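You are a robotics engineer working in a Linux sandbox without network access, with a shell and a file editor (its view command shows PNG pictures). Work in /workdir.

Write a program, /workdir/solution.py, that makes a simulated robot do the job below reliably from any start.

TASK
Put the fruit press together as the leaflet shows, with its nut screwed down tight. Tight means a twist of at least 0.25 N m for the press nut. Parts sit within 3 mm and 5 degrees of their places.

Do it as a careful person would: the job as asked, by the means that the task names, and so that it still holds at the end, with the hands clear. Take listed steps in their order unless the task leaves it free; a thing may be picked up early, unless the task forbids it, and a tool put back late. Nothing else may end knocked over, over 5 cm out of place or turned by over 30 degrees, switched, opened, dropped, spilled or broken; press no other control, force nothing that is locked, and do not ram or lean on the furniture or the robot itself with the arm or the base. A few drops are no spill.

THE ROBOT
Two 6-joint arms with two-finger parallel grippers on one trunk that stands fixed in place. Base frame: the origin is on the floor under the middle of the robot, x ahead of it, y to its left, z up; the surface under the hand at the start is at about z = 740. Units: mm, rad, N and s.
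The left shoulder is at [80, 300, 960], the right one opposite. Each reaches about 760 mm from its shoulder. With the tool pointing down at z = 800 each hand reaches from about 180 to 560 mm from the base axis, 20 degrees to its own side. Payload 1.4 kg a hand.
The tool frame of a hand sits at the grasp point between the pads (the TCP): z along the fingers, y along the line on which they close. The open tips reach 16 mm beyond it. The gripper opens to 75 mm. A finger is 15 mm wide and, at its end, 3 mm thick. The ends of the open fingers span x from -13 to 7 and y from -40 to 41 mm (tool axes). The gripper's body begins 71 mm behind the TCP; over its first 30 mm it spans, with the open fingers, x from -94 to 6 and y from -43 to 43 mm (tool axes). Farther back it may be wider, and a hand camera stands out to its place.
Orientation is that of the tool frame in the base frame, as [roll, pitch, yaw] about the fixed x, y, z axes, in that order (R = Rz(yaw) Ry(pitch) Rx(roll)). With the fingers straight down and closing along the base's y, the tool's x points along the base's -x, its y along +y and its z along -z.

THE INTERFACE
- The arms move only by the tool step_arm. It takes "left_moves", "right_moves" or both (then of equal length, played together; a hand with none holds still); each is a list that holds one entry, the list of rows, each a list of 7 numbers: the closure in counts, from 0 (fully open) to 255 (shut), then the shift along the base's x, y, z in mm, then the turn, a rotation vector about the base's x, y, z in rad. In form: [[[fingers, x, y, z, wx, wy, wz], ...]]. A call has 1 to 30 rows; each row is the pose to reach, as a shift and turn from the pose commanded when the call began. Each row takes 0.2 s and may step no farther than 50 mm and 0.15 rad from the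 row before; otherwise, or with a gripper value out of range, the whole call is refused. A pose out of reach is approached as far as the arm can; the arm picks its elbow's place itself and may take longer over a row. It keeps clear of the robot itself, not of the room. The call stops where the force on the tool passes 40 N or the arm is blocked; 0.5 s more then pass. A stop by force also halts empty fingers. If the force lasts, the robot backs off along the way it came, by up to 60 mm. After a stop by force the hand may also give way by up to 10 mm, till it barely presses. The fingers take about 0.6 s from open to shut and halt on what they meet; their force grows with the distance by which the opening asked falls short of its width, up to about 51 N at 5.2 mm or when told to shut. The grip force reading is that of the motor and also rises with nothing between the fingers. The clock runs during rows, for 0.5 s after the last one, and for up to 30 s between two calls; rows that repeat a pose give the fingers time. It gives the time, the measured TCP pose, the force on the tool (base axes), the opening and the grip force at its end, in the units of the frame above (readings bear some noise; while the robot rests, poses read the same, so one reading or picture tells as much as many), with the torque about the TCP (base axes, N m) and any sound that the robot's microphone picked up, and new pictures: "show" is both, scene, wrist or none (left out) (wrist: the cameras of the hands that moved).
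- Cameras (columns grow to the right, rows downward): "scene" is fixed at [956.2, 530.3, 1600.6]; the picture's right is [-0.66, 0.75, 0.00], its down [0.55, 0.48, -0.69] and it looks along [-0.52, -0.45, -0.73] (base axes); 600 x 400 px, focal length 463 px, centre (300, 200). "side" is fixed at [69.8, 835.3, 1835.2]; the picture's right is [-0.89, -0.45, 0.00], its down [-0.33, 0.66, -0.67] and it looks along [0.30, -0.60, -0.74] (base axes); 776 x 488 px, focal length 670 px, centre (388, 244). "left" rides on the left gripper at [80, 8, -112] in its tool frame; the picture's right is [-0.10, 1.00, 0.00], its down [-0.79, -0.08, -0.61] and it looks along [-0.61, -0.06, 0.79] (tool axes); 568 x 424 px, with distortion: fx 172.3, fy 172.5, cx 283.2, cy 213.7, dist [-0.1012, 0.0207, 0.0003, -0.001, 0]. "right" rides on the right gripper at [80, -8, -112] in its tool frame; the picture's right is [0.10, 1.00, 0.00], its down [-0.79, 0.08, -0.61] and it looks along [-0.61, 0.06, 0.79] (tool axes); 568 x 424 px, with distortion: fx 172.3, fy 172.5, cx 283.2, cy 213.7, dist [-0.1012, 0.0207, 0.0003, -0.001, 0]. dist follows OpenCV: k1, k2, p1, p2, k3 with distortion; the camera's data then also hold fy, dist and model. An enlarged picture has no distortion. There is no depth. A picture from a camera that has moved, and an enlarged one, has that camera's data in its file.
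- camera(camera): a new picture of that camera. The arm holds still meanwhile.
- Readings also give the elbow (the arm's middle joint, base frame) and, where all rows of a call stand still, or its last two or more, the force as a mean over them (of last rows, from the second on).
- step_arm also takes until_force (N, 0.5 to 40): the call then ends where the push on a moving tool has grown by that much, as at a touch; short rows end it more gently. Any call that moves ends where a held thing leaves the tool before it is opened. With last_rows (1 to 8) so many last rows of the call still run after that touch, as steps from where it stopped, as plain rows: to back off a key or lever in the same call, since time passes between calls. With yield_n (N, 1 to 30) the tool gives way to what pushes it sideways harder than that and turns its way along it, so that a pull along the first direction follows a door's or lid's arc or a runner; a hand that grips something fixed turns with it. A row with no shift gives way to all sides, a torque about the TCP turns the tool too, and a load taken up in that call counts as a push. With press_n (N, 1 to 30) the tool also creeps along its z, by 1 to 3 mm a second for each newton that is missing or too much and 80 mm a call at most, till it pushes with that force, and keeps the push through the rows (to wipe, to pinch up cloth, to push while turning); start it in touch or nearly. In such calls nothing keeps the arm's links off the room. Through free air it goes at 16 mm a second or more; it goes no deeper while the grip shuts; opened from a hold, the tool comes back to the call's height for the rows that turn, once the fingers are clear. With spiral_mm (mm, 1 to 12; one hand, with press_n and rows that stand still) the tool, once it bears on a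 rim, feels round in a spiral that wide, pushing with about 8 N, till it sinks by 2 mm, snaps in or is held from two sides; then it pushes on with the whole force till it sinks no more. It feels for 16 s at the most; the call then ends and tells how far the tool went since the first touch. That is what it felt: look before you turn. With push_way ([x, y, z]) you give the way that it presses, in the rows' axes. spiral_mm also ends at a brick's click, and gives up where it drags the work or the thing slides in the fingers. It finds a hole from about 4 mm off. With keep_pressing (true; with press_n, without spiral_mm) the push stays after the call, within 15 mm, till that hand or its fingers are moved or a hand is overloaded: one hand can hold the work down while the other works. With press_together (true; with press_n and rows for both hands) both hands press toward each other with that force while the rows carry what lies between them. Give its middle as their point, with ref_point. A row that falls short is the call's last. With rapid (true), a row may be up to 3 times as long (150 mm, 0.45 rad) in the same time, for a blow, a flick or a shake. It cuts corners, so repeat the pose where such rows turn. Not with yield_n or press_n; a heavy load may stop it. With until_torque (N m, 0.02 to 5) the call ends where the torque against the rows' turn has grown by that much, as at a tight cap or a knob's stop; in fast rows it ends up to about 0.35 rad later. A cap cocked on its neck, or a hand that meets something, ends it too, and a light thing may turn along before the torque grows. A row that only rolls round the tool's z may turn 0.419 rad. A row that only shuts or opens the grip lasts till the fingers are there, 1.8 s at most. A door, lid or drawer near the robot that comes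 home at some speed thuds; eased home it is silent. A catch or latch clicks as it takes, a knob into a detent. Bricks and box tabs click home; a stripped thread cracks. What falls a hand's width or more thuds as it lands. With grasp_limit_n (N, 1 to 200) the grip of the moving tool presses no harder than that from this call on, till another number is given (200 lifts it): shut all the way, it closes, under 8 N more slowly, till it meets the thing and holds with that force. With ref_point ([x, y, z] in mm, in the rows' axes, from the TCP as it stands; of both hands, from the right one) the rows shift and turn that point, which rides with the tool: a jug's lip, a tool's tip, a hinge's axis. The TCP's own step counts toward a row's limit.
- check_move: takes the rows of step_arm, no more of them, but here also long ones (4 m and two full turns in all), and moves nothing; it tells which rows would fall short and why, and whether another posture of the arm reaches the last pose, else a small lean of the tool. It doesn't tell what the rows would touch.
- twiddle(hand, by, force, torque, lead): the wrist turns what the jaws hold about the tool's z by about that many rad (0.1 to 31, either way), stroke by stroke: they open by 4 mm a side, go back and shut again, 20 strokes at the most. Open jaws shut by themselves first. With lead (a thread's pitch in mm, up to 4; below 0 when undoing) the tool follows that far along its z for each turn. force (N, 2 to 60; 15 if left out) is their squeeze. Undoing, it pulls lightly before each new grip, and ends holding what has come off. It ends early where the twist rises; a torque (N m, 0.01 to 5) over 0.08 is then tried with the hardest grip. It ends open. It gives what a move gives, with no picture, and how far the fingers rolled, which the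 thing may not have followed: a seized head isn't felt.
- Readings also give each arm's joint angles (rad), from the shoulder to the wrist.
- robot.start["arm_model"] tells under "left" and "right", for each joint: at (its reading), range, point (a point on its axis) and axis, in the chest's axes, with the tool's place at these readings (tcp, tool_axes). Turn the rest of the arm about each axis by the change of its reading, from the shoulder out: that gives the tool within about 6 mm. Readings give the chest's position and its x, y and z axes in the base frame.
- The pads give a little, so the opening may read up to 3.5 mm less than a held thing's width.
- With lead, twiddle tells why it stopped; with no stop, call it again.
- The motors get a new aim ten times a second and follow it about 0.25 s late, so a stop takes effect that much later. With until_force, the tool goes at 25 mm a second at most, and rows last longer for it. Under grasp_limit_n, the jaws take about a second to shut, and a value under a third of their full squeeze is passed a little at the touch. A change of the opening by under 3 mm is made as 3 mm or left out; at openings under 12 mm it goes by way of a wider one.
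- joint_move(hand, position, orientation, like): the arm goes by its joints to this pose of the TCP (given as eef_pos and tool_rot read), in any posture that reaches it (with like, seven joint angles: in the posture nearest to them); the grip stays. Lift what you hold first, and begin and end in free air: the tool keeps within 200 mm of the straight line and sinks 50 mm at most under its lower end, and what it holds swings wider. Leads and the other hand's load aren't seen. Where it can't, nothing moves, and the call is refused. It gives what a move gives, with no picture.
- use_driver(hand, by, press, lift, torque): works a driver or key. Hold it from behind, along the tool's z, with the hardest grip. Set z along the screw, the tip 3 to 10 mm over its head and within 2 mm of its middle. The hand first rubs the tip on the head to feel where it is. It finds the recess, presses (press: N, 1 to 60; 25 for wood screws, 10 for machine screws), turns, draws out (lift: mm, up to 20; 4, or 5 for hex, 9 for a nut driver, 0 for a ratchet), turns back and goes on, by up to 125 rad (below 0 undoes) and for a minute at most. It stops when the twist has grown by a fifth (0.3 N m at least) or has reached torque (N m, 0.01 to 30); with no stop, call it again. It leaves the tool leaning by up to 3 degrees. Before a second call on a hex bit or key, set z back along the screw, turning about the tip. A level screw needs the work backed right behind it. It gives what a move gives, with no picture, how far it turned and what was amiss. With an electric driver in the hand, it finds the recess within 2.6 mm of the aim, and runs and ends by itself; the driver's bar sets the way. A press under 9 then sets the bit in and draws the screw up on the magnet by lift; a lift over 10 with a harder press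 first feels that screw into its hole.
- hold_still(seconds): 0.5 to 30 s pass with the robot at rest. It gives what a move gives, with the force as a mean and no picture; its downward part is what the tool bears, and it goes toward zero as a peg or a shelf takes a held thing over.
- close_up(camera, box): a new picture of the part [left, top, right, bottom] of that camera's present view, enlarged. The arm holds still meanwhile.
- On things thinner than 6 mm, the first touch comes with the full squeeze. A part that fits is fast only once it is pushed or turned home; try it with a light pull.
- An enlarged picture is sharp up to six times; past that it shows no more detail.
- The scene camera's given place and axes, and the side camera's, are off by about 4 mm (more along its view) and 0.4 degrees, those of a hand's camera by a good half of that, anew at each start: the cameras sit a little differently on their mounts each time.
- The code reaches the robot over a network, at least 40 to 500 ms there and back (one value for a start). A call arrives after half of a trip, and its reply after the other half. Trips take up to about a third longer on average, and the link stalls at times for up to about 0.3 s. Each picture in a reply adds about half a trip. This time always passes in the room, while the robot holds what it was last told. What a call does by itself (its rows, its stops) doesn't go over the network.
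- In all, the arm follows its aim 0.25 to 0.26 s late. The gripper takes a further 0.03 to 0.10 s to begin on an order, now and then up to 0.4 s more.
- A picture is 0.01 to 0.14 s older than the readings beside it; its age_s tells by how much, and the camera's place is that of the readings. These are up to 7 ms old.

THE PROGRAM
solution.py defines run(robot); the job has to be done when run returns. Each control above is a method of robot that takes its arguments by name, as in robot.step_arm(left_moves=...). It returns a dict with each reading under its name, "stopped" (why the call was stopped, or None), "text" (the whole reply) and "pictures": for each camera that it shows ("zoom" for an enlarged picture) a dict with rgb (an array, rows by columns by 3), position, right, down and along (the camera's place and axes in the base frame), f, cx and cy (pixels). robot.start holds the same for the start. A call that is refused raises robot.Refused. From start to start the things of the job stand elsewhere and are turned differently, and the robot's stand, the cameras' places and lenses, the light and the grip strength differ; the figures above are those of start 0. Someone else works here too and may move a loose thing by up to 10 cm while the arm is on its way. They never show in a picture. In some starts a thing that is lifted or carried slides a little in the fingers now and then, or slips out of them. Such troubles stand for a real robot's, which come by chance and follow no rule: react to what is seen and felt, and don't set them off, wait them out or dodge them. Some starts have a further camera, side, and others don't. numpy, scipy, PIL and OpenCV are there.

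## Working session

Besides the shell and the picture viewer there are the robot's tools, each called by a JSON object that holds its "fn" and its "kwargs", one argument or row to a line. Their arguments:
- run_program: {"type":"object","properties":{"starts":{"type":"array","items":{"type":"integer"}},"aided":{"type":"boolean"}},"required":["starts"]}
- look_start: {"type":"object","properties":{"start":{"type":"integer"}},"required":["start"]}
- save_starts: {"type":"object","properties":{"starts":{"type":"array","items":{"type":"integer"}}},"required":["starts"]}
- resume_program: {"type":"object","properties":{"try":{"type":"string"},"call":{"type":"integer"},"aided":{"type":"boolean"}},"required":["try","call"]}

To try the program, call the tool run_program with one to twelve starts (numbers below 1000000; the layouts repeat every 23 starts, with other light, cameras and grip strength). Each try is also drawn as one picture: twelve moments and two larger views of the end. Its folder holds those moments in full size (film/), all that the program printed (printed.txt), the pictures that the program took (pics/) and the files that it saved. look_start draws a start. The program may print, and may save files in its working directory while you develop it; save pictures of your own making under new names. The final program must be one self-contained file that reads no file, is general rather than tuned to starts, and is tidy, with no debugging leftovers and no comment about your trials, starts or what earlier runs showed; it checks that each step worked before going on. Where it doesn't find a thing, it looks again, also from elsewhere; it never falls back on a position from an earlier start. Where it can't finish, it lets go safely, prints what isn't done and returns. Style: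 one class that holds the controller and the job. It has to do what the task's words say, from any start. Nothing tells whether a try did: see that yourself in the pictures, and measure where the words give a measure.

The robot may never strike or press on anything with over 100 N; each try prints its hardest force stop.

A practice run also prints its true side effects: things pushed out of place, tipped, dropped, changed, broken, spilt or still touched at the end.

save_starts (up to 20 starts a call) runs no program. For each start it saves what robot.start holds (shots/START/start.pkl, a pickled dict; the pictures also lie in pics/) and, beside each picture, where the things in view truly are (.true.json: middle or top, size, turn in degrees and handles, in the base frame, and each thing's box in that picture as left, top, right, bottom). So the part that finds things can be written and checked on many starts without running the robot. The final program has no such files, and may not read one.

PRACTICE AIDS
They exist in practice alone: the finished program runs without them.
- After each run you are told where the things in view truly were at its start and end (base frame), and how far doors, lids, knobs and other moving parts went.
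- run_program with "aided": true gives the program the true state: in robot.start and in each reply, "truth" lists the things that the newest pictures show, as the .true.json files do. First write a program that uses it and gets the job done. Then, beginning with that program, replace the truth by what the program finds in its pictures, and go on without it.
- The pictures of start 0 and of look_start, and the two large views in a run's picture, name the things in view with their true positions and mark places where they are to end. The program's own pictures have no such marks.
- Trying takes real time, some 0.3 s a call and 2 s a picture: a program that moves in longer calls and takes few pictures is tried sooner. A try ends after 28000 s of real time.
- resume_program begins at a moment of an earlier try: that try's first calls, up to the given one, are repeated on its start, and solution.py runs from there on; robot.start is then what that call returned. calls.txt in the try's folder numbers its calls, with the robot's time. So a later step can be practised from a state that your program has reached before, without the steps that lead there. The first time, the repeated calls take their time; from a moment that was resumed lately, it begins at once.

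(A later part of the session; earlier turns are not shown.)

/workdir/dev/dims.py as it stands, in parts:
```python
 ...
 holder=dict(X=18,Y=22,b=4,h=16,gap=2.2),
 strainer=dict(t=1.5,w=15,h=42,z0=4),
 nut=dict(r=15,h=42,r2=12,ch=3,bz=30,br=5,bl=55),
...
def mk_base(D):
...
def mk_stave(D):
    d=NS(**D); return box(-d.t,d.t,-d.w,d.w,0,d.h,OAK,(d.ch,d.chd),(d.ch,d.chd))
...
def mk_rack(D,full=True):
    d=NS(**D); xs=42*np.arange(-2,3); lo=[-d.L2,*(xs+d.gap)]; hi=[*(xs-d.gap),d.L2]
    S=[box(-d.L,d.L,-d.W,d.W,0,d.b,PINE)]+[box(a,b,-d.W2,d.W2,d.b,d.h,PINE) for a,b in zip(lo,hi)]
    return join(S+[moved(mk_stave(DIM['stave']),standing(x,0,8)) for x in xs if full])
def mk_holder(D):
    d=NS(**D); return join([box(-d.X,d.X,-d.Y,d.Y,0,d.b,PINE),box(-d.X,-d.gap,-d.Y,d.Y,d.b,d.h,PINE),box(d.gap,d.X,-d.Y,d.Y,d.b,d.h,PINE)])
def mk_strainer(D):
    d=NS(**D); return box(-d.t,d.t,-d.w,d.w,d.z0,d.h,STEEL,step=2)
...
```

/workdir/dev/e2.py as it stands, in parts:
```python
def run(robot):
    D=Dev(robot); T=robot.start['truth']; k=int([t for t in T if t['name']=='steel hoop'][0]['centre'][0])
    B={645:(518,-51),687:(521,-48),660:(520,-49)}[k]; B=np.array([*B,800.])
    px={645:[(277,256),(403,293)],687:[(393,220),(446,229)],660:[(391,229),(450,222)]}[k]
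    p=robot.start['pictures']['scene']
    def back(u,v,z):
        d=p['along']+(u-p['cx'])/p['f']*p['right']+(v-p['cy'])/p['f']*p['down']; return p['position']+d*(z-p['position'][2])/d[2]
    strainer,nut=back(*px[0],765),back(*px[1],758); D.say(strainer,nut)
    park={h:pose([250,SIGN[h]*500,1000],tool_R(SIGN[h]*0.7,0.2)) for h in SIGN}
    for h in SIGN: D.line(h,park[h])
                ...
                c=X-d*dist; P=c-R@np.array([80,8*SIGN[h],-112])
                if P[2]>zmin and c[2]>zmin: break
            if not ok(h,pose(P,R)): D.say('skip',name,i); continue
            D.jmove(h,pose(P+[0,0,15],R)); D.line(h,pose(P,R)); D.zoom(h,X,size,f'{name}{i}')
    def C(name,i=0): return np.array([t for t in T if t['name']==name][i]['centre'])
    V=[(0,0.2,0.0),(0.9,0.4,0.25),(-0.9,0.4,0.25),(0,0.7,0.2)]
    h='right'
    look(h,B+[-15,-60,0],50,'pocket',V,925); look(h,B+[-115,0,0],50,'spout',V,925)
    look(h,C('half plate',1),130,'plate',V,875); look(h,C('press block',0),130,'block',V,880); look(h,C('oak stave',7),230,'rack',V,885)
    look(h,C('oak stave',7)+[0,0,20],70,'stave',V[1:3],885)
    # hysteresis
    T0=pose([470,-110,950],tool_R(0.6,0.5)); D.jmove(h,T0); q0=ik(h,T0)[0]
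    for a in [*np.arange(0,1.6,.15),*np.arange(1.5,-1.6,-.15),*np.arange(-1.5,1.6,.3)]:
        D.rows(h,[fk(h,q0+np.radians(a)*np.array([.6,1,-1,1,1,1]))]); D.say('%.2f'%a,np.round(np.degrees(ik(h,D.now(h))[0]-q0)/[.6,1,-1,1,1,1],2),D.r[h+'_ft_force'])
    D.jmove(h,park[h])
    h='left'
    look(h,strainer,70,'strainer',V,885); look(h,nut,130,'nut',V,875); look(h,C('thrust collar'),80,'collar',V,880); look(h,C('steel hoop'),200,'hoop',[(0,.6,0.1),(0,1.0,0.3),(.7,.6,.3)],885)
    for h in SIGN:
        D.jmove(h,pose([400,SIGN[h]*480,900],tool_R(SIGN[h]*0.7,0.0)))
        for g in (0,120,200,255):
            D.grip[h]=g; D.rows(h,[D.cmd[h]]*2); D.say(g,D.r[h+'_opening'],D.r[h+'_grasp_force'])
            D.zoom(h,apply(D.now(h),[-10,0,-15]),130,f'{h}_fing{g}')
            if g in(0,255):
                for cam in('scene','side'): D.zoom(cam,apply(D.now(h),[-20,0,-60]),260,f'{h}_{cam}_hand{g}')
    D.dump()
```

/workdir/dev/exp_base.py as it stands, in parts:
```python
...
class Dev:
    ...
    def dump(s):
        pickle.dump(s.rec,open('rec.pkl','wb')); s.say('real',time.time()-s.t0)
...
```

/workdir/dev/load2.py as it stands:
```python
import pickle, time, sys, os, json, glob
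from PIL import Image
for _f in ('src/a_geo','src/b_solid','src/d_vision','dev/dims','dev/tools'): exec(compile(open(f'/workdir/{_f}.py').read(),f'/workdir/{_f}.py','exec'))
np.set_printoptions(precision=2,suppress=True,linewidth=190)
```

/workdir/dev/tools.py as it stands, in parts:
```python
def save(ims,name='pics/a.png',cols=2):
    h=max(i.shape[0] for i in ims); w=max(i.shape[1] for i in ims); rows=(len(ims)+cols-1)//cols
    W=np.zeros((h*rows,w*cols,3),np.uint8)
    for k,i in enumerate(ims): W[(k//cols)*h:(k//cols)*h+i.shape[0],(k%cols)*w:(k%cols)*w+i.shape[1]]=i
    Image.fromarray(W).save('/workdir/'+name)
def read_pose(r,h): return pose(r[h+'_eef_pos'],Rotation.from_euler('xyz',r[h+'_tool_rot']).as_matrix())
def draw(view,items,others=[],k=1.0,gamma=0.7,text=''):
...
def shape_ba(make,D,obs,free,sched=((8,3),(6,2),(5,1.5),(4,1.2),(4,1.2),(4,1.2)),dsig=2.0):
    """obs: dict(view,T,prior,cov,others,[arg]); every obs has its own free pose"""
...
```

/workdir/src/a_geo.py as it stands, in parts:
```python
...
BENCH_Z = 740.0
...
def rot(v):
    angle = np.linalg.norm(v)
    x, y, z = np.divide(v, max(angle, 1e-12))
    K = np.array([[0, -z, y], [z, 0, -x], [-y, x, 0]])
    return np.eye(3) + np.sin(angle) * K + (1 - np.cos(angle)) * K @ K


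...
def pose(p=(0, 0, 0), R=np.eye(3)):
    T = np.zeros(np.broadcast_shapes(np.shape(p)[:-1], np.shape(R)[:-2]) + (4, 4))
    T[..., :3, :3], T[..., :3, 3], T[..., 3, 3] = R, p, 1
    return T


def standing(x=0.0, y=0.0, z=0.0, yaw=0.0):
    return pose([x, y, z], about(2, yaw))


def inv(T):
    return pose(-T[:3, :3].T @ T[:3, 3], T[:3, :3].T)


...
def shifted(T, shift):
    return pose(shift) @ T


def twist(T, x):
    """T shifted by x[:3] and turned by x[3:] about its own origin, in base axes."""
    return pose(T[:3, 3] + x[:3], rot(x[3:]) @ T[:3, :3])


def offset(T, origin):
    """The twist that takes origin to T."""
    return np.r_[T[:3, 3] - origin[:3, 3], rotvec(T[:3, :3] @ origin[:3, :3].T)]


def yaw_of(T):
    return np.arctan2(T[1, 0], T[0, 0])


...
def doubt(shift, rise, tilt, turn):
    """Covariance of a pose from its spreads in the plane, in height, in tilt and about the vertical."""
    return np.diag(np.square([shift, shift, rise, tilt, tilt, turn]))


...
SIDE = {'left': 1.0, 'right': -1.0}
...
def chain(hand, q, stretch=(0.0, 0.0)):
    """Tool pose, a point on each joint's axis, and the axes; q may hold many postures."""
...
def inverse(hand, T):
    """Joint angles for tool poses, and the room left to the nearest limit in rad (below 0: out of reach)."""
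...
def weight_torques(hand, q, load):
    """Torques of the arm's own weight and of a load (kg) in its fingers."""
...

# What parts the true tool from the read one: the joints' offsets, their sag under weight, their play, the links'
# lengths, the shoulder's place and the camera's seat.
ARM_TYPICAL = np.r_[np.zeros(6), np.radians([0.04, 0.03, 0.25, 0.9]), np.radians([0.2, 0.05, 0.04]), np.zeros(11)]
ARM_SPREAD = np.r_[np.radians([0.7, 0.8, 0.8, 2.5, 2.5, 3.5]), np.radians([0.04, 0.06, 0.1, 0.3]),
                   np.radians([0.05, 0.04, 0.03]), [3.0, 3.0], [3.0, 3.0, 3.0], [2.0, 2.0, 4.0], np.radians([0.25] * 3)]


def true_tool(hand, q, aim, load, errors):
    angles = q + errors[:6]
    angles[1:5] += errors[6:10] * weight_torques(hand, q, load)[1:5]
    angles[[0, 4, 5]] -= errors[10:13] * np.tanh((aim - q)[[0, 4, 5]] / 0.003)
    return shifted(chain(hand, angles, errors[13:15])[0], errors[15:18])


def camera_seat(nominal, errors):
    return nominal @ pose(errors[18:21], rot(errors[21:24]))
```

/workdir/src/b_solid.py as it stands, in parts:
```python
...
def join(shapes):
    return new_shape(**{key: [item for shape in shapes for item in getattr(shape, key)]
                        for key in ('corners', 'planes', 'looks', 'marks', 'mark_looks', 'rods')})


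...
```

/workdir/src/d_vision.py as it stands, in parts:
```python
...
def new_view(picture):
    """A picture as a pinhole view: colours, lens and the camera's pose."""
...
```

View /workdir/pics/c2_e.png

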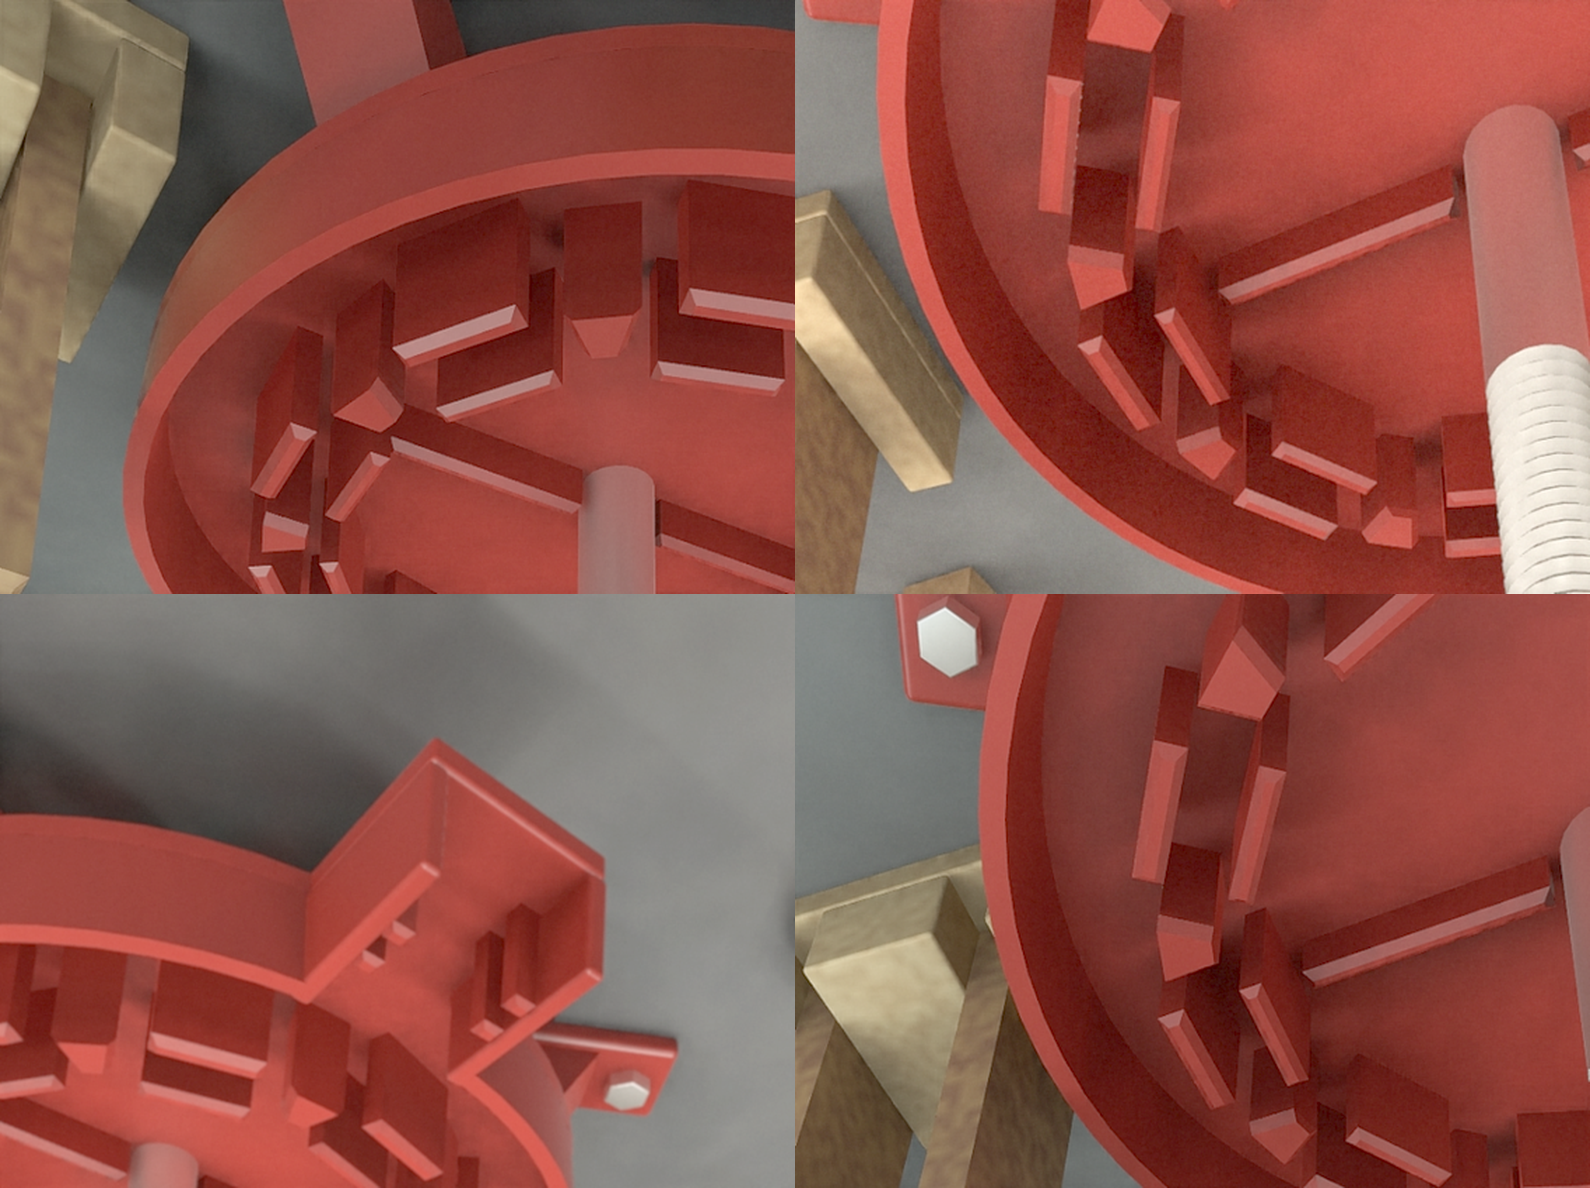

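```bash
cd /workdir && python - <<'E'
import re
s=open('src/a_geo.py').read()
i=s.index('# What parts the true tool')
s=s[:i]+'''# What parts the true tool from the read one: the joints' offsets, their sag under weight, their play, the links'
# lengths, the shoulder's place, the camera's seat, and a rest that holds only near the place where it was seen.
ARM_TYPICAL = np.r_[np.zeros(6), np.radians([0.04, 0.03, 0.25, 0.9]), np.radians([0.2, 0.05, 0.04]), np.zeros(17)]
ARM_SPREAD = np.r_[np.radians([0.7, 0.8, 0.8, 2.5, 2.5, 3.5]), np.radians([0.04, 0.06, 0.1, 0.3]),
                   np.radians([0.05, 0.04, 0.03]), [3.0] * 5, [2.0, 2.0, 4.0], np.radians([0.25] * 3),
                   [0.5] * 3, np.radians([0.1] * 3)]
SEAT, REST = slice(18, 24), slice(24, 30)

# All that is learnt from the landmark: its own pose, the scene camera's error and each arm's errors.
PRESS, SCENE, ARM = slice(0, 3), slice(3, 9), {'left': slice(9, 39), 'right': slice(39, 69)}


def true_tool(hand, q, aim, load, errors, nearness=1.0):
    angles = q + errors[:6]
    angles[1:5] += errors[6:10] * weight_torques(hand, q, load)[1:5]
    angles[[0, 4, 5]] -= errors[10:13] * np.tanh((aim - q)[[0, 4, 5]] / 0.003)
    return twist(shifted(chain(hand, angles, errors[13:15])[0], errors[15:18]), nearness * errors[REST])
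'''
open('src/a_geo.py','w').write(s)
E
cat > dev/calib.py <<'E'
class Cal:
    def __init__(s,press):
        s.errors=np.r_[press,np.zeros(6),ARM_TYPICAL,ARM_TYPICAL]
        s.cov=np.diag(np.r_[30,30,.1,[4]*3,[.005]*3,ARM_SPREAD,ARM_SPREAD]**2); s.at={h:np.zeros(3) for h in SIDE}
    def press(s,e=None):
        e=s.errors if e is None else e; return standing(e[0],e[1],BENCH_Z,e[2])
    def view(s,r):
        v=new_view(r['pic']); v.hand=h=r['hand']; v.given=v.camera
        if h:
            T=read_pose(r['r'],h); v.q=inverse(h,T)[0]; v.aim=inverse(h,r['cmd'][h])[0]; v.seat=inv(T)@v.given; v.load=0
            rho=np.exp(-np.linalg.norm(T[:3,3]-s.at[h])/100); s.at[h]=T[:3,3]; i=np.arange(69)[ARM[h]][REST]
            s.errors[i]*=rho; s.cov[i]*=rho; s.cov[:,i]*=rho; s.cov[i,i]+=(1-rho**2)*ARM_SPREAD[REST]**2
        v.camera=s.camera(v,s.errors); return v
    def tool(s,v,e): return true_tool(v.hand,v.q,v.aim,v.load,e[ARM[v.hand]])
    def camera(s,v,e):
        if not v.hand: return twist(v.given,e[SCENE])
        x=e[ARM[v.hand]][SEAT]; return s.tool(v,e)@v.seat@pose(x[:3],rot(x[3:]))
    def learn(s,v,shape,place,others=[],least=.45):
        def seen(e): return v.camera@inv(s.camera(v,e))@place(e)
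        def slopes(e):
            here=seen(e); J=np.zeros((6,69))
            for i in np.r_[PRESS,ARM[v.hand] if v.hand else SCENE]: J[:,i]=offset(seen(e+1e-5*np.eye(69)[i]),here)/1e-5
            return here,J,J@s.cov@J.T+doubt(.15,.15,.0005,.0005)
        here,J,S=slopes(s.errors); f=fit([v],shape,here,S,others); f.miss=offset(f.pose,here); f.chi=f.miss@np.linalg.solve(S,f.miss)
        if f.support<least: return f
        e=s.errors
        for k in range(3):
            if k: here,J,S=slopes(e)
            e=s.errors+s.cov@J.T@np.linalg.solve(S,offset(f.pose,here)+J@(e-s.errors))
        K=J@s.cov; s.cov=s.cov-K.T@f.information@np.linalg.solve(np.eye(6)+S@f.information,K); s.cov=(s.cov+s.cov.T)/2
        s.errors=e; v.camera=s.camera(v,e); return f
E
cat > dev/u2.py <<'E'
exec(open('/workdir/dev/load2.py').read()); exec(open('/workdir/dev/calib.py').read())
D=pickle.load(open('/tmp/dbase.pkl','rb')); D.update(ch=.01,chd=.1,wtop=64.7,dch=.01,dtop=64.9,sch=.01,schd=.1,sl_top=63.1,rch=.01,rib_h=52.2)
S=mk_base(D); out={}
for s in (0,3,12):
    C=Cal([525,-55,.03]); rec=pickle.load(open(f'runs/004_start{s}/rec.pkl','rb')); rec5=pickle.load(open(f'runs/005_start{s}/rec.pkl','rb'))
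    for r in rec+[r for r in rec5 if r['name'][:5] in('pocke','spout')]:
        if 'grip' in r['name'] or 'wide' in r['name'] or 'side' in r['name']: continue
        t=time.time(); v=C.view(r); f=C.learn(v,S,C.press)
        if s==3 or f.support<.55 or f.chi>20: print(s,r['name'],'sup %.2f n %d chi %.1f'%(f.support,f.count,f.chi),f.miss[:3],np.degrees(f.miss[3:]),'%.2fs'%(time.time()-t))
    print(s,C.errors[:3],C.errors[SCENE])
    for h in SIDE:
        e=C.errors[ARM[h]]; sd=np.sqrt(np.diag(C.cov))[ARM[h]]; print(h,np.degrees(e[:13]),e[13:21],sd[13:21])
    views={}
    for r in rec5:
        if 'side' in r['name']: continue
        v=C.view(r); v.r=r['r']; views[r['name']]=v
        if v.hand: v.tool=C.tool(v,C.errors)
    out[s]=views,C.press()
pickle.dump(out,open('/tmp/v5.pkl','wb'))
E
python dev/u2.py
```

```text
0 [511.   -49.17  -0.  ] [-5.41  0.92  3.72  0.01  0.01 -0.  ]
left [ 0.02  0.78 -0.2   3.07  0.05 -1.   -0.01 -0.03  0.19  1.07  0.22  0.07  0.05] [ 1.05 -1.86  2.97  1.11 -1.4  -2.41  1.19  2.92] [0.85 1.01 2.11 2.08 2.06 0.62 1.02 0.51]
right [-0.29 -0.19  0.55  2.05  0.83 -1.39  0.02  0.01  0.24  0.9   0.2   0.07  0.05] [ 0.41 -0.23  0.21 -1.69 -0.29  2.69 -0.66  1.86] [0.68 0.7  2.29 2.07 1.74 0.58 0.68 0.41]
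3 scene_base sup 0.81 n 1420 chi 1.7 [-3.83 -0.74 -1.39] [-0.3   0.04 -1.71] 0.19s
3 right_00 sup 0.69 n 1340 chi 3.8 [ 0.55 20.87  3.15] [ 3.13 -0.69  3.1 ] 0.18s
3 right_01 sup 0.71 n 1171 chi 3.2 [-6.88 -1.24 -2.05] [-0.54  0.25 -0.07] 0.15s
3 right_02 sup 0.70 n 1316 chi 0.6 [ 0.27 -0.16  0.09] [0.   0.01 0.09] 0.16s
3 right_03 sup 0.72 n 1254 chi 2.7 [ 0.83 -1.65 -0.79] [0.01 0.01 0.03] 0.15s
3 right_04 sup 0.70 n 1272 chi 1.3 [-0.21  0.53  0.14] [ 0.05  0.03 -0.07] 0.16s
3 right_05 sup 0.71 n 725 chi 3.8 [-0.73 -0.65 -1.05] [-0.03  0.07 -0.1 ] 0.14s
3 right_06 sup 0.69 n 1354 chi 0.3 [ 0.12  0.29 -0.11] [ 0.02  0.03 -0.  ] 0.16s
3 right_07 sup 0.73 n 975 chi 1.9 [-0.25 -0.2   0.54] [ 0.07 -0.05 -0.06] 0.16s
3 right_08 sup 0.69 n 1119 chi 1.4 [-0.3  -0.5  -0.43] [-0.05  0.03  0.03] 0.17s
3 right_09 sup 0.72 n 853 chi 0.5 [-0.38  0.37  0.01] [ 0.02  0.01 -0.01] 0.16s
3 right_10 sup 0.72 n 1295 chi 10.2 [ 1.06 -1.87  0.43] [-0.04 -0.09 -0.19] 0.17s
3 right_11 sup 0.76 n 1175 chi 6.1 [-0.2  -1.24 -1.29] [-0.18  0.07 -0.04] 0.17s
3 right_12 sup 0.70 n 1184 chi 1.2 [-0.03  0.18 -0.1 ] [-0.01 -0.03  0.11] 0.16s
3 right_13 sup 0.71 n 1288 chi 1.4 [ 0.61 -0.5  -0.04] [-0.04 -0.03 -0.01] 0.16s
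3 right_14 sup 0.72 n 754 chi 2.2 [0.09 0.64 0.54] [ 0.1  -0.05 -0.02] 0.17s
3 right_15 sup 0.72 n 1182 chi 5.5 [0.36 0.22 1.13] [ 0.07 -0.04 -0.1 ] 0.16s
3 left_00 sup 0.78 n 1260 chi 4.2 [14.68 -0.5  -6.06] [ 1.25 -2.9  -4.54] 0.20s
3 left_01 sup 0.76 n 1239 chi 7.6 [1.5  4.81 0.74] [0.27 0.17 0.01] 0.17s
3 left_02 sup 0.76 n 1306 chi 3.6 [ 0.3   1.83 -0.33] [0.06 0.06 0.08] 0.18s
3 left_03 sup 0.80 n 1328 chi 3.8 [-0.18 -1.51  0.28] [-0.2  -0.1  -0.14] 0.18s
3 left_04 sup 0.76 n 886 chi 3.1 [-1.16 -1.34 -0.18] [ 0.04  0.03 -0.04] 0.18s
3 left_05 sup 0.79 n 1260 chi 0.6 [ 0.25 -0.42 -0.26] [-0.04 -0.04 -0.02] 0.17s
3 left_06 sup 0.77 n 875 chi 4.0 [ 0.25 -1.01  0.89] [-0.12 -0.04  0.04] 0.15s
3 left_07 sup 0.77 n 1247 chi 10.0 [-0.03 -0.98  1.37] [-0.11  0.11 -0.04] 0.18s
3 left_08 sup 0.76 n 1001 chi 1.3 [-0.13 -0.64 -0.3 ] [-0.09 -0.02  0.01] 0.17s
3 left_09 sup 0.79 n 1270 chi 0.2 [ 0.01 -0.    0.13] [-0.01 -0.01 -0.05] 0.17s
3 left_10 sup 0.79 n 1243 chi 0.4 [ 0.02 -0.16 -0.2 ] [-0.04 -0.01  0.02] 0.18s
3 left_11 sup 0.71 n 784 chi 3.0 [-1.05  0.46 -0.83] [ 0.06  0.14 -0.02] 0.15s
3 left_12 sup 0.76 n 1268 chi 12.0 [ 0.08 -0.76  1.92] [-0.08 -0.08  0.04] 0.19s
3 left_13 sup 0.72 n 1288 chi 1.6 [-0.17 -0.41 -0.47] [-0.    0.08 -0.04] 0.20s
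3 left_14 sup 0.75 n 847 chi 0.5 [-0.33 -0.38  0.04] [-0.02  0.02  0.02] 0.16s
3 left_15 sup 0.75 n 1317 chi 11.5 [ 0.46 -0.84  1.66] [-0.1  -0.02  0.01] 0.18s
3 pocket1 sup 0.72 n 478 chi 10.9 [-1.73 -0.24 -1.43] [-0.15  0.1   0.09] 0.15s
3 pocket2 sup 0.67 n 362 chi 2.3 [0.21 0.33 0.38] [0.05 0.04 0.1 ] 0.15s
3 pocket3 sup 0.69 n 419 chi 1.7 [-0.01 -0.01 -0.37] [-0.05  0.09 -0.08] 0.15s
3 spout0 sup 0.67 n 212 chi 13.0 [1.36 0.98 1.42] [-0.01 -0.05  0.12] 0.13s
3 spout1 sup 0.69 n 316 chi 2.0 [-0.71  0.4  -0.32] [-0.    0.03  0.06] 0.14s
3 spout2 sup 0.65 n 470 chi 5.2 [-0.56  1.16 -0.14] [0.09 0.1  0.16] 0.13s
3 spout3 sup 0.73 n 405 chi 2.4 [ 0.5  -0.31  0.78] [-0.02 -0.04 -0.05] 0.14s
3 [516.03 -53.35  -0.  ] [-4.88 -2.7   1.97  0.    0.   -0.  ]
left [-0.47  0.15  0.22  0.4   0.89  5.78  0.01  0.03  0.22  1.02  0.21  0.04  0.03] [ 1.3   0.01 -1.38  3.12  0.17 -0.93  1.56 -6.05] [0.83 0.81 2.16 2.11 1.91 0.63 0.99 0.46]
right [ 0.53 -0.09 -0.05  2.4  -2.57 -3.24  0.01 -0.    0.23  0.99  0.21  0.06  0.04] [ 0.19 -0.51  4.21 -1.62 -2.94 -0.55  0.38  6.09] [0.66 0.71 2.18 2.1  1.8  0.56 0.72 0.43]
12 [521.07 -49.35   0.01] [-1.21  1.12  2.49 -0.01  0.01  0.01]
left [ 0.29  0.45 -0.14  2.69  0.41  1.63  0.01  0.02  0.25  0.84  0.2   0.04  0.04] [ 0.28 -0.04  9.33 -0.37 -1.09 -1.34  0.11 -4.54] [0.83 0.81 2.18 2.1  1.95 0.63 1.09 0.44]
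right [ 0.98 -0.46 -0.05 -2.48 -2.53 -1.91  0.04 -0.01  0.29  0.96  0.19  0.05  0.03] [-0.   -0.94 -8.61 -0.32  0.2   1.52 -1.14 -2.15] [0.68 0.68 2.18 2.1  1.72 0.58 0.66 0.4 ]
```

```bash
cd /workdir && sed -i 's/\[3.0\] \* 5, \[2.0, 2.0, 4.0\]/[1.5, 1.5], [6.0, 4.0, 3.0], [2.0, 2.0, 4.0]/' src/a_geo.py && python dev/u2.py | grep -v sup && cat > dev/u3.py <<'E'
exec(open('/workdir/dev/load2.py').read())
V=pickle.load(open('/tmp/v5.pkl','rb')); which=sys.argv[1].split(',')
def truth(s,name):
    G=V[s][1]@inv(standing(520,-50,740))
    return [G@standing(*t['centre'][:2],t['foot_top_z'][0],np.radians(t['yaw'])) for t in json.load(open(f'shots/{s}/pics/000_scene.true.json'))['things'] if t['name']==name]
def back(v,uv,z):
    d=v.camera[:3,:3]@np.r_[(uv-v.centre)/v.f,1]; return v.camera[:3,3]+d*(z-v.camera[2,3])/d[2]
for w in which:
    obs=[]; mk=globals()['mk_'+w.replace('rackb','rack')]; D=DIM[w]; S=mk(D)
    for s in V:
        views=V[s][0]; names={'rack':('rack','stave'),'stave':('rack','stave'),'holder':('strainer',),'block':('block',)}.get(w,(w,))
        vs=[v for n,v in views.items() if n.startswith(names) or n=='scene_'+names[0]]; others=[]
        st=truth(s,'oak stave'); Sst=mk_stave(DIM['stave'])
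        if w=='plate': cands=[truth(s,'half plate')[1]@standing(yaw=a)@standing(-29.5) for a in(np.pi/2,-np.pi/2)]
        if w=='block': cands=truth(s,'press block')[:1]; others=[(Sst,T) for T in st]
        if w=='collar': cands=truth(s,'thrust collar')
        if w=='hoop': cands=truth(s,'steel hoop'); others=[(Sst,T) for T in st]+[(mk_rack(DIM['rack'],0),shifted(st[2],[0,0,-8]))]
        if w=='rack': cands=[shifted(st[7],[0,0,-8])]
        if w=='stave': cands=[st[7]]; others=[(Sst,T) for i,T in enumerate(st) if i!=7]+[(mk_rack(DIM['rack'],0),shifted(st[7],[0,0,-8]))]
        if w in('nut','holder','strainer'):
            v=views['scene_'+names[0]]; p=back(v,v.size/2,760); cands=[standing(p[0],p[1],740,a) for a in np.arange(0,3.1,.3)]; others=[(Sst,T) for T in st]
            if w!='nut': S=join([mk_holder(DIM['holder']),mk_strainer(DIM['strainer'])])
        f=max((fit(vs,S,T,doubt(6,1,.005,.12),others) for T in cands),key=lambda f:f.support)
        print(w,s,'sup %.2f'%f.support,offset(f.pose,cands[0])[:3],f.pose[:3,3],np.degrees(yaw_of(f.pose)).round(1))
        if w=='holder': others=others+[(mk_strainer(DIM['strainer']),f.pose)]
        if w=='strainer': others=others+[(mk_holder(DIM['holder']),f.pose)]
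        for v in vs: obs.append(dict(view=v,T=f.pose,prior=f.pose,cov=doubt(1.2,.8,.003,.01),others=others))
    fixed={'plate':['kh'],'stave':['h'],'block':['h'],'hoop':['k','rk','h'],'collar':[],'strainer':['z0']}.get(w,[])
    D=shape_ba(mk,D,obs,[k for k in D if k not in fixed],sched=((16,8),(14,6),(12,4),(8,3),(6,2),(5,1.5),(4,1.2),(4,1.2),(4,1.2)))
    S=mk(D); o2=[o for o in obs if o['view'].hand]; k=max(1,len(o2)//6)
    save([draw(o['view'],[(S,o['T'])],o['others'],k=.92) for o in o2[::k][:6]],f'pics/fit_{w}.png',3)
E
python dev/u3.py plate,block,stave,rack,collar,hoop,nut,holder,strainer
```

```text
0 [513.42 -49.41  -0.  ] [-3.35  0.81  3.84  0.01  0.   -0.  ]
left [ 0.    0.66 -0.11  3.04  0.04 -0.99 -0.   -0.03  0.19  1.07  0.22  0.07  0.05] [ 0.75 -1.4   5.43  1.06 -1.22 -2.44  1.22  2.93] [0.76 0.87 3.14 2.6  2.03 0.62 1.02 0.51]
right [-0.29 -0.18  0.56  2.04  0.83 -1.39  0.02  0.01  0.24  0.9   0.2   0.07  0.05] [ 0.37 -0.17  2.58 -1.97 -0.18  2.69 -0.65  1.86] [0.63 0.66 3.54 2.59 1.7  0.58 0.68 0.41]
3 [518.28 -52.77   0.  ] [-3.08 -1.58  2.21  0.   -0.    0.  ]
left [-0.4   0.17  0.23  0.36  0.88  5.78  0.01  0.03  0.22  1.02  0.21  0.04  0.03] [ 1.12  0.11  0.3   3.22  0.48 -0.96  1.61 -6.02] [0.75 0.74 3.22 2.66 1.88 0.63 0.99 0.46]
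right [ 0.61 -0.12 -0.02  2.4  -2.56 -3.25  0.01 -0.    0.23  0.99  0.21  0.06  0.04] [ 0.14 -0.49  6.9  -1.68 -2.95 -0.54  0.41  6.07] [0.61 0.66 3.27 2.65 1.77 0.56 0.72 0.43]
12 [521.24 -50.18   0.  ] [-0.7  -1.57  2.54 -0.01  0.01  0.01]
left [ 0.01  0.34 -0.1   2.71  0.41  1.65  0.01  0.02  0.24  0.84  0.2   0.04  0.04] [ 0.02 -0.27 11.92  0.67 -1.23 -1.36  0.19 -4.71] [0.75 0.74 3.26 2.64 1.91 0.63 1.08 0.44]
right [ 0.71 -0.43 -0.08 -2.48 -2.53 -1.9   0.04 -0.01  0.3   0.95  0.19  0.05  0.03] [  0.14  -0.58 -10.19   0.82   0.26   1.5   -1.24  -2.05] [0.64 0.64 3.27 2.65 1.68 0.58 0.66 0.4 ]
plate 0 sup 0.52 [-2.34 -2.42 -2.85] [ 336.33 -370.72  737.15] 2.0
plate 3 sup 0.47 [-1.46 -2.49 -2.17] [ 362.89 -433.43  737.83] 17.9
plate 12 sup 0.50 [-1.47 -1.73 -1.12] [ 368.31 -387.32  738.88] -28.2
n 12 w 0.71 rms 0.81 R=56.23(0.10), g=3.22(0.12), h=21.89(0.10), nw=9.81(0.10), nd=9.63(0.14), k0=16.09(0.14), k1=49.71(0.18), kw=12.18(0.06), c0=5.10(0.14), c1=28.27(0.16), cy0=39.23(0.07), cy1=46.24(0.08), chh=29.35(0.19), ch=1.82(0.09), chd=1.96(0.20)
block 0 sup 0.70 [-3.36  0.44 -2.42] [ 610.9  -246.05  737.58] -86.3
block 3 sup 0.62 [-0.08 -0.57 -2.36] [ 588.27 -263.32  737.64] -79.6
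block 12 sup 0.77 [-4.67 -0.92 -0.93] [ 647.91 -243.87  739.07] -90.8
n 5 w 0.75 rms 0.67 t=12.02(0.06), w=40.27(0.14)
stave 0 sup 0.57 [-1.65 -1.21 -1.88] [ 513.6  -257.62  746.12] -95.1
stave 3 sup 0.54 [-1.51 -1.21 -0.45] [ 487.85 -320.    747.55] -86.8
stave 12 sup 0.58 [-0.83 -1.46 -1.29] [ 516.83 -293.65  746.71] -98.2
n 16 w 0.63 rms 0.50 t=5.09(0.07), w=16.49(0.07), ch=1.62(0.08), chd=2.23(0.19)
rack 0 sup 0.45 [-1.96 -1.81 -2.48] [ 513.29 -258.22  737.52] -95.8
rack 3 sup 0.42 [-1.91 -0.67 -0.7 ] [ 487.46 -319.45  739.3 ] -86.4
rack 12 sup 0.47 [-1.37 -1.34 -1.68] [ 516.29 -293.53  738.32] -97.7
n 16 w 0.68 rms 0.66 L=101.62(0.22), W=29.69(0.05), b=6.40(0.14), h=27.33(0.10), gap=5.90(0.03), W2=29.97(0.04), L2=101.71(0.09)
collar 0 sup 0.27 [-1.87  0.17  0.01] [363.64  59.88 740.01] -92.8
collar 3 sup 0.37 [-1.42  0.78  0.18] [376.82  57.95 740.18] -65.6
collar 12 sup 0.04 [-0.7   1.36 -0.24] [384.29  94.95 739.76] -76.1
n 12 w 0.70 rms 0.45 R=27.96(0.04), t=8.78(0.11), r=18.01(0.05), h=15.93(0.12), hole=8.70(0.05)
hoop 0 sup 0.23 [-5.56  1.53 -4.5 ] [633.15 305.02 735.5 ] -68.8
hoop 3 sup 0.23 [-6.02  0.29 -3.49] [679.15 282.57 736.51] -91.0
hoop 12 sup 0.29 [ 0.19  2.73 -4.99] [660.85 286.8  735.01] -103.3
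n 9 w 0.47 rms 1.07 ri=63.00(0.10), ro=79.45(0.11), rb=79.50(2.00), t=3.00(2.00)
nut 0 sup 0.30 [-2.49  1.03 -1.26] [406.32 356.85 738.74] 99.5
nut 3 sup 0.35 [-5.91  2.57 -1.4 ] [399.04 360.21 738.6 ] 87.7
nut 12 sup 0.34 [-3.66 -0.84 -2.6 ] [382.57 336.84 737.4 ] 94.2
n 15 w 0.66 rms 0.77 r=16.83(0.04), h=40.60(0.92), r2=12.54(1.14), ch=4.26(0.92), bz=31.78(0.30), br=1.93(0.15), bl=58.79(0.19)
holder 0 sup 0.28 [-0.07  0.19  2.11] [514.05  90.97 742.11] 29.2
holder 3 sup 0.25 [2.46 2.53 0.78] [401.14 227.55 740.78] -160.5
holder 12 sup 0.28 [ 1.38 -0.91 -1.22] [427.72 192.8  738.78] 10.8
n 14 w 0.66 rms 0.61 X=20.61(0.04), Y=24.93(0.05), b=6.67(0.13), h=16.79(0.12), gap=2.85(0.05)
strainer 0 sup 0.28 [-0.07  0.19  2.11] [514.05  90.97 742.11] 29.2
strainer 3 sup 0.25 [2.46 2.53 0.78] [401.14 227.55 740.78] -160.5
strainer 12 sup 0.28 [ 1.38 -0.91 -1.22] [427.72 192.8  738.78] 10.8
n 14 w 0.61 rms 0.58 t=1.70(0.04), w=14.83(0.08), h=42.93(0.43)
```

```bash
cd /workdir && python - <<'E'
from PIL import Image
ims=[Image.open(f'pics/fit_{w}.png') for w in ('plate','hoop','nut')]
W=Image.new('RGB',(ims[0].width,390*4))
W.paste(ims[0].crop((0,0,1569,390)),(0,0)); W.paste(ims[1],(0,390)); W.paste(ims[2].crop((0,0,1569,390)),(0,1170)); W.save('pics/c2_f.png')
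E
```

```text
(no output)
```

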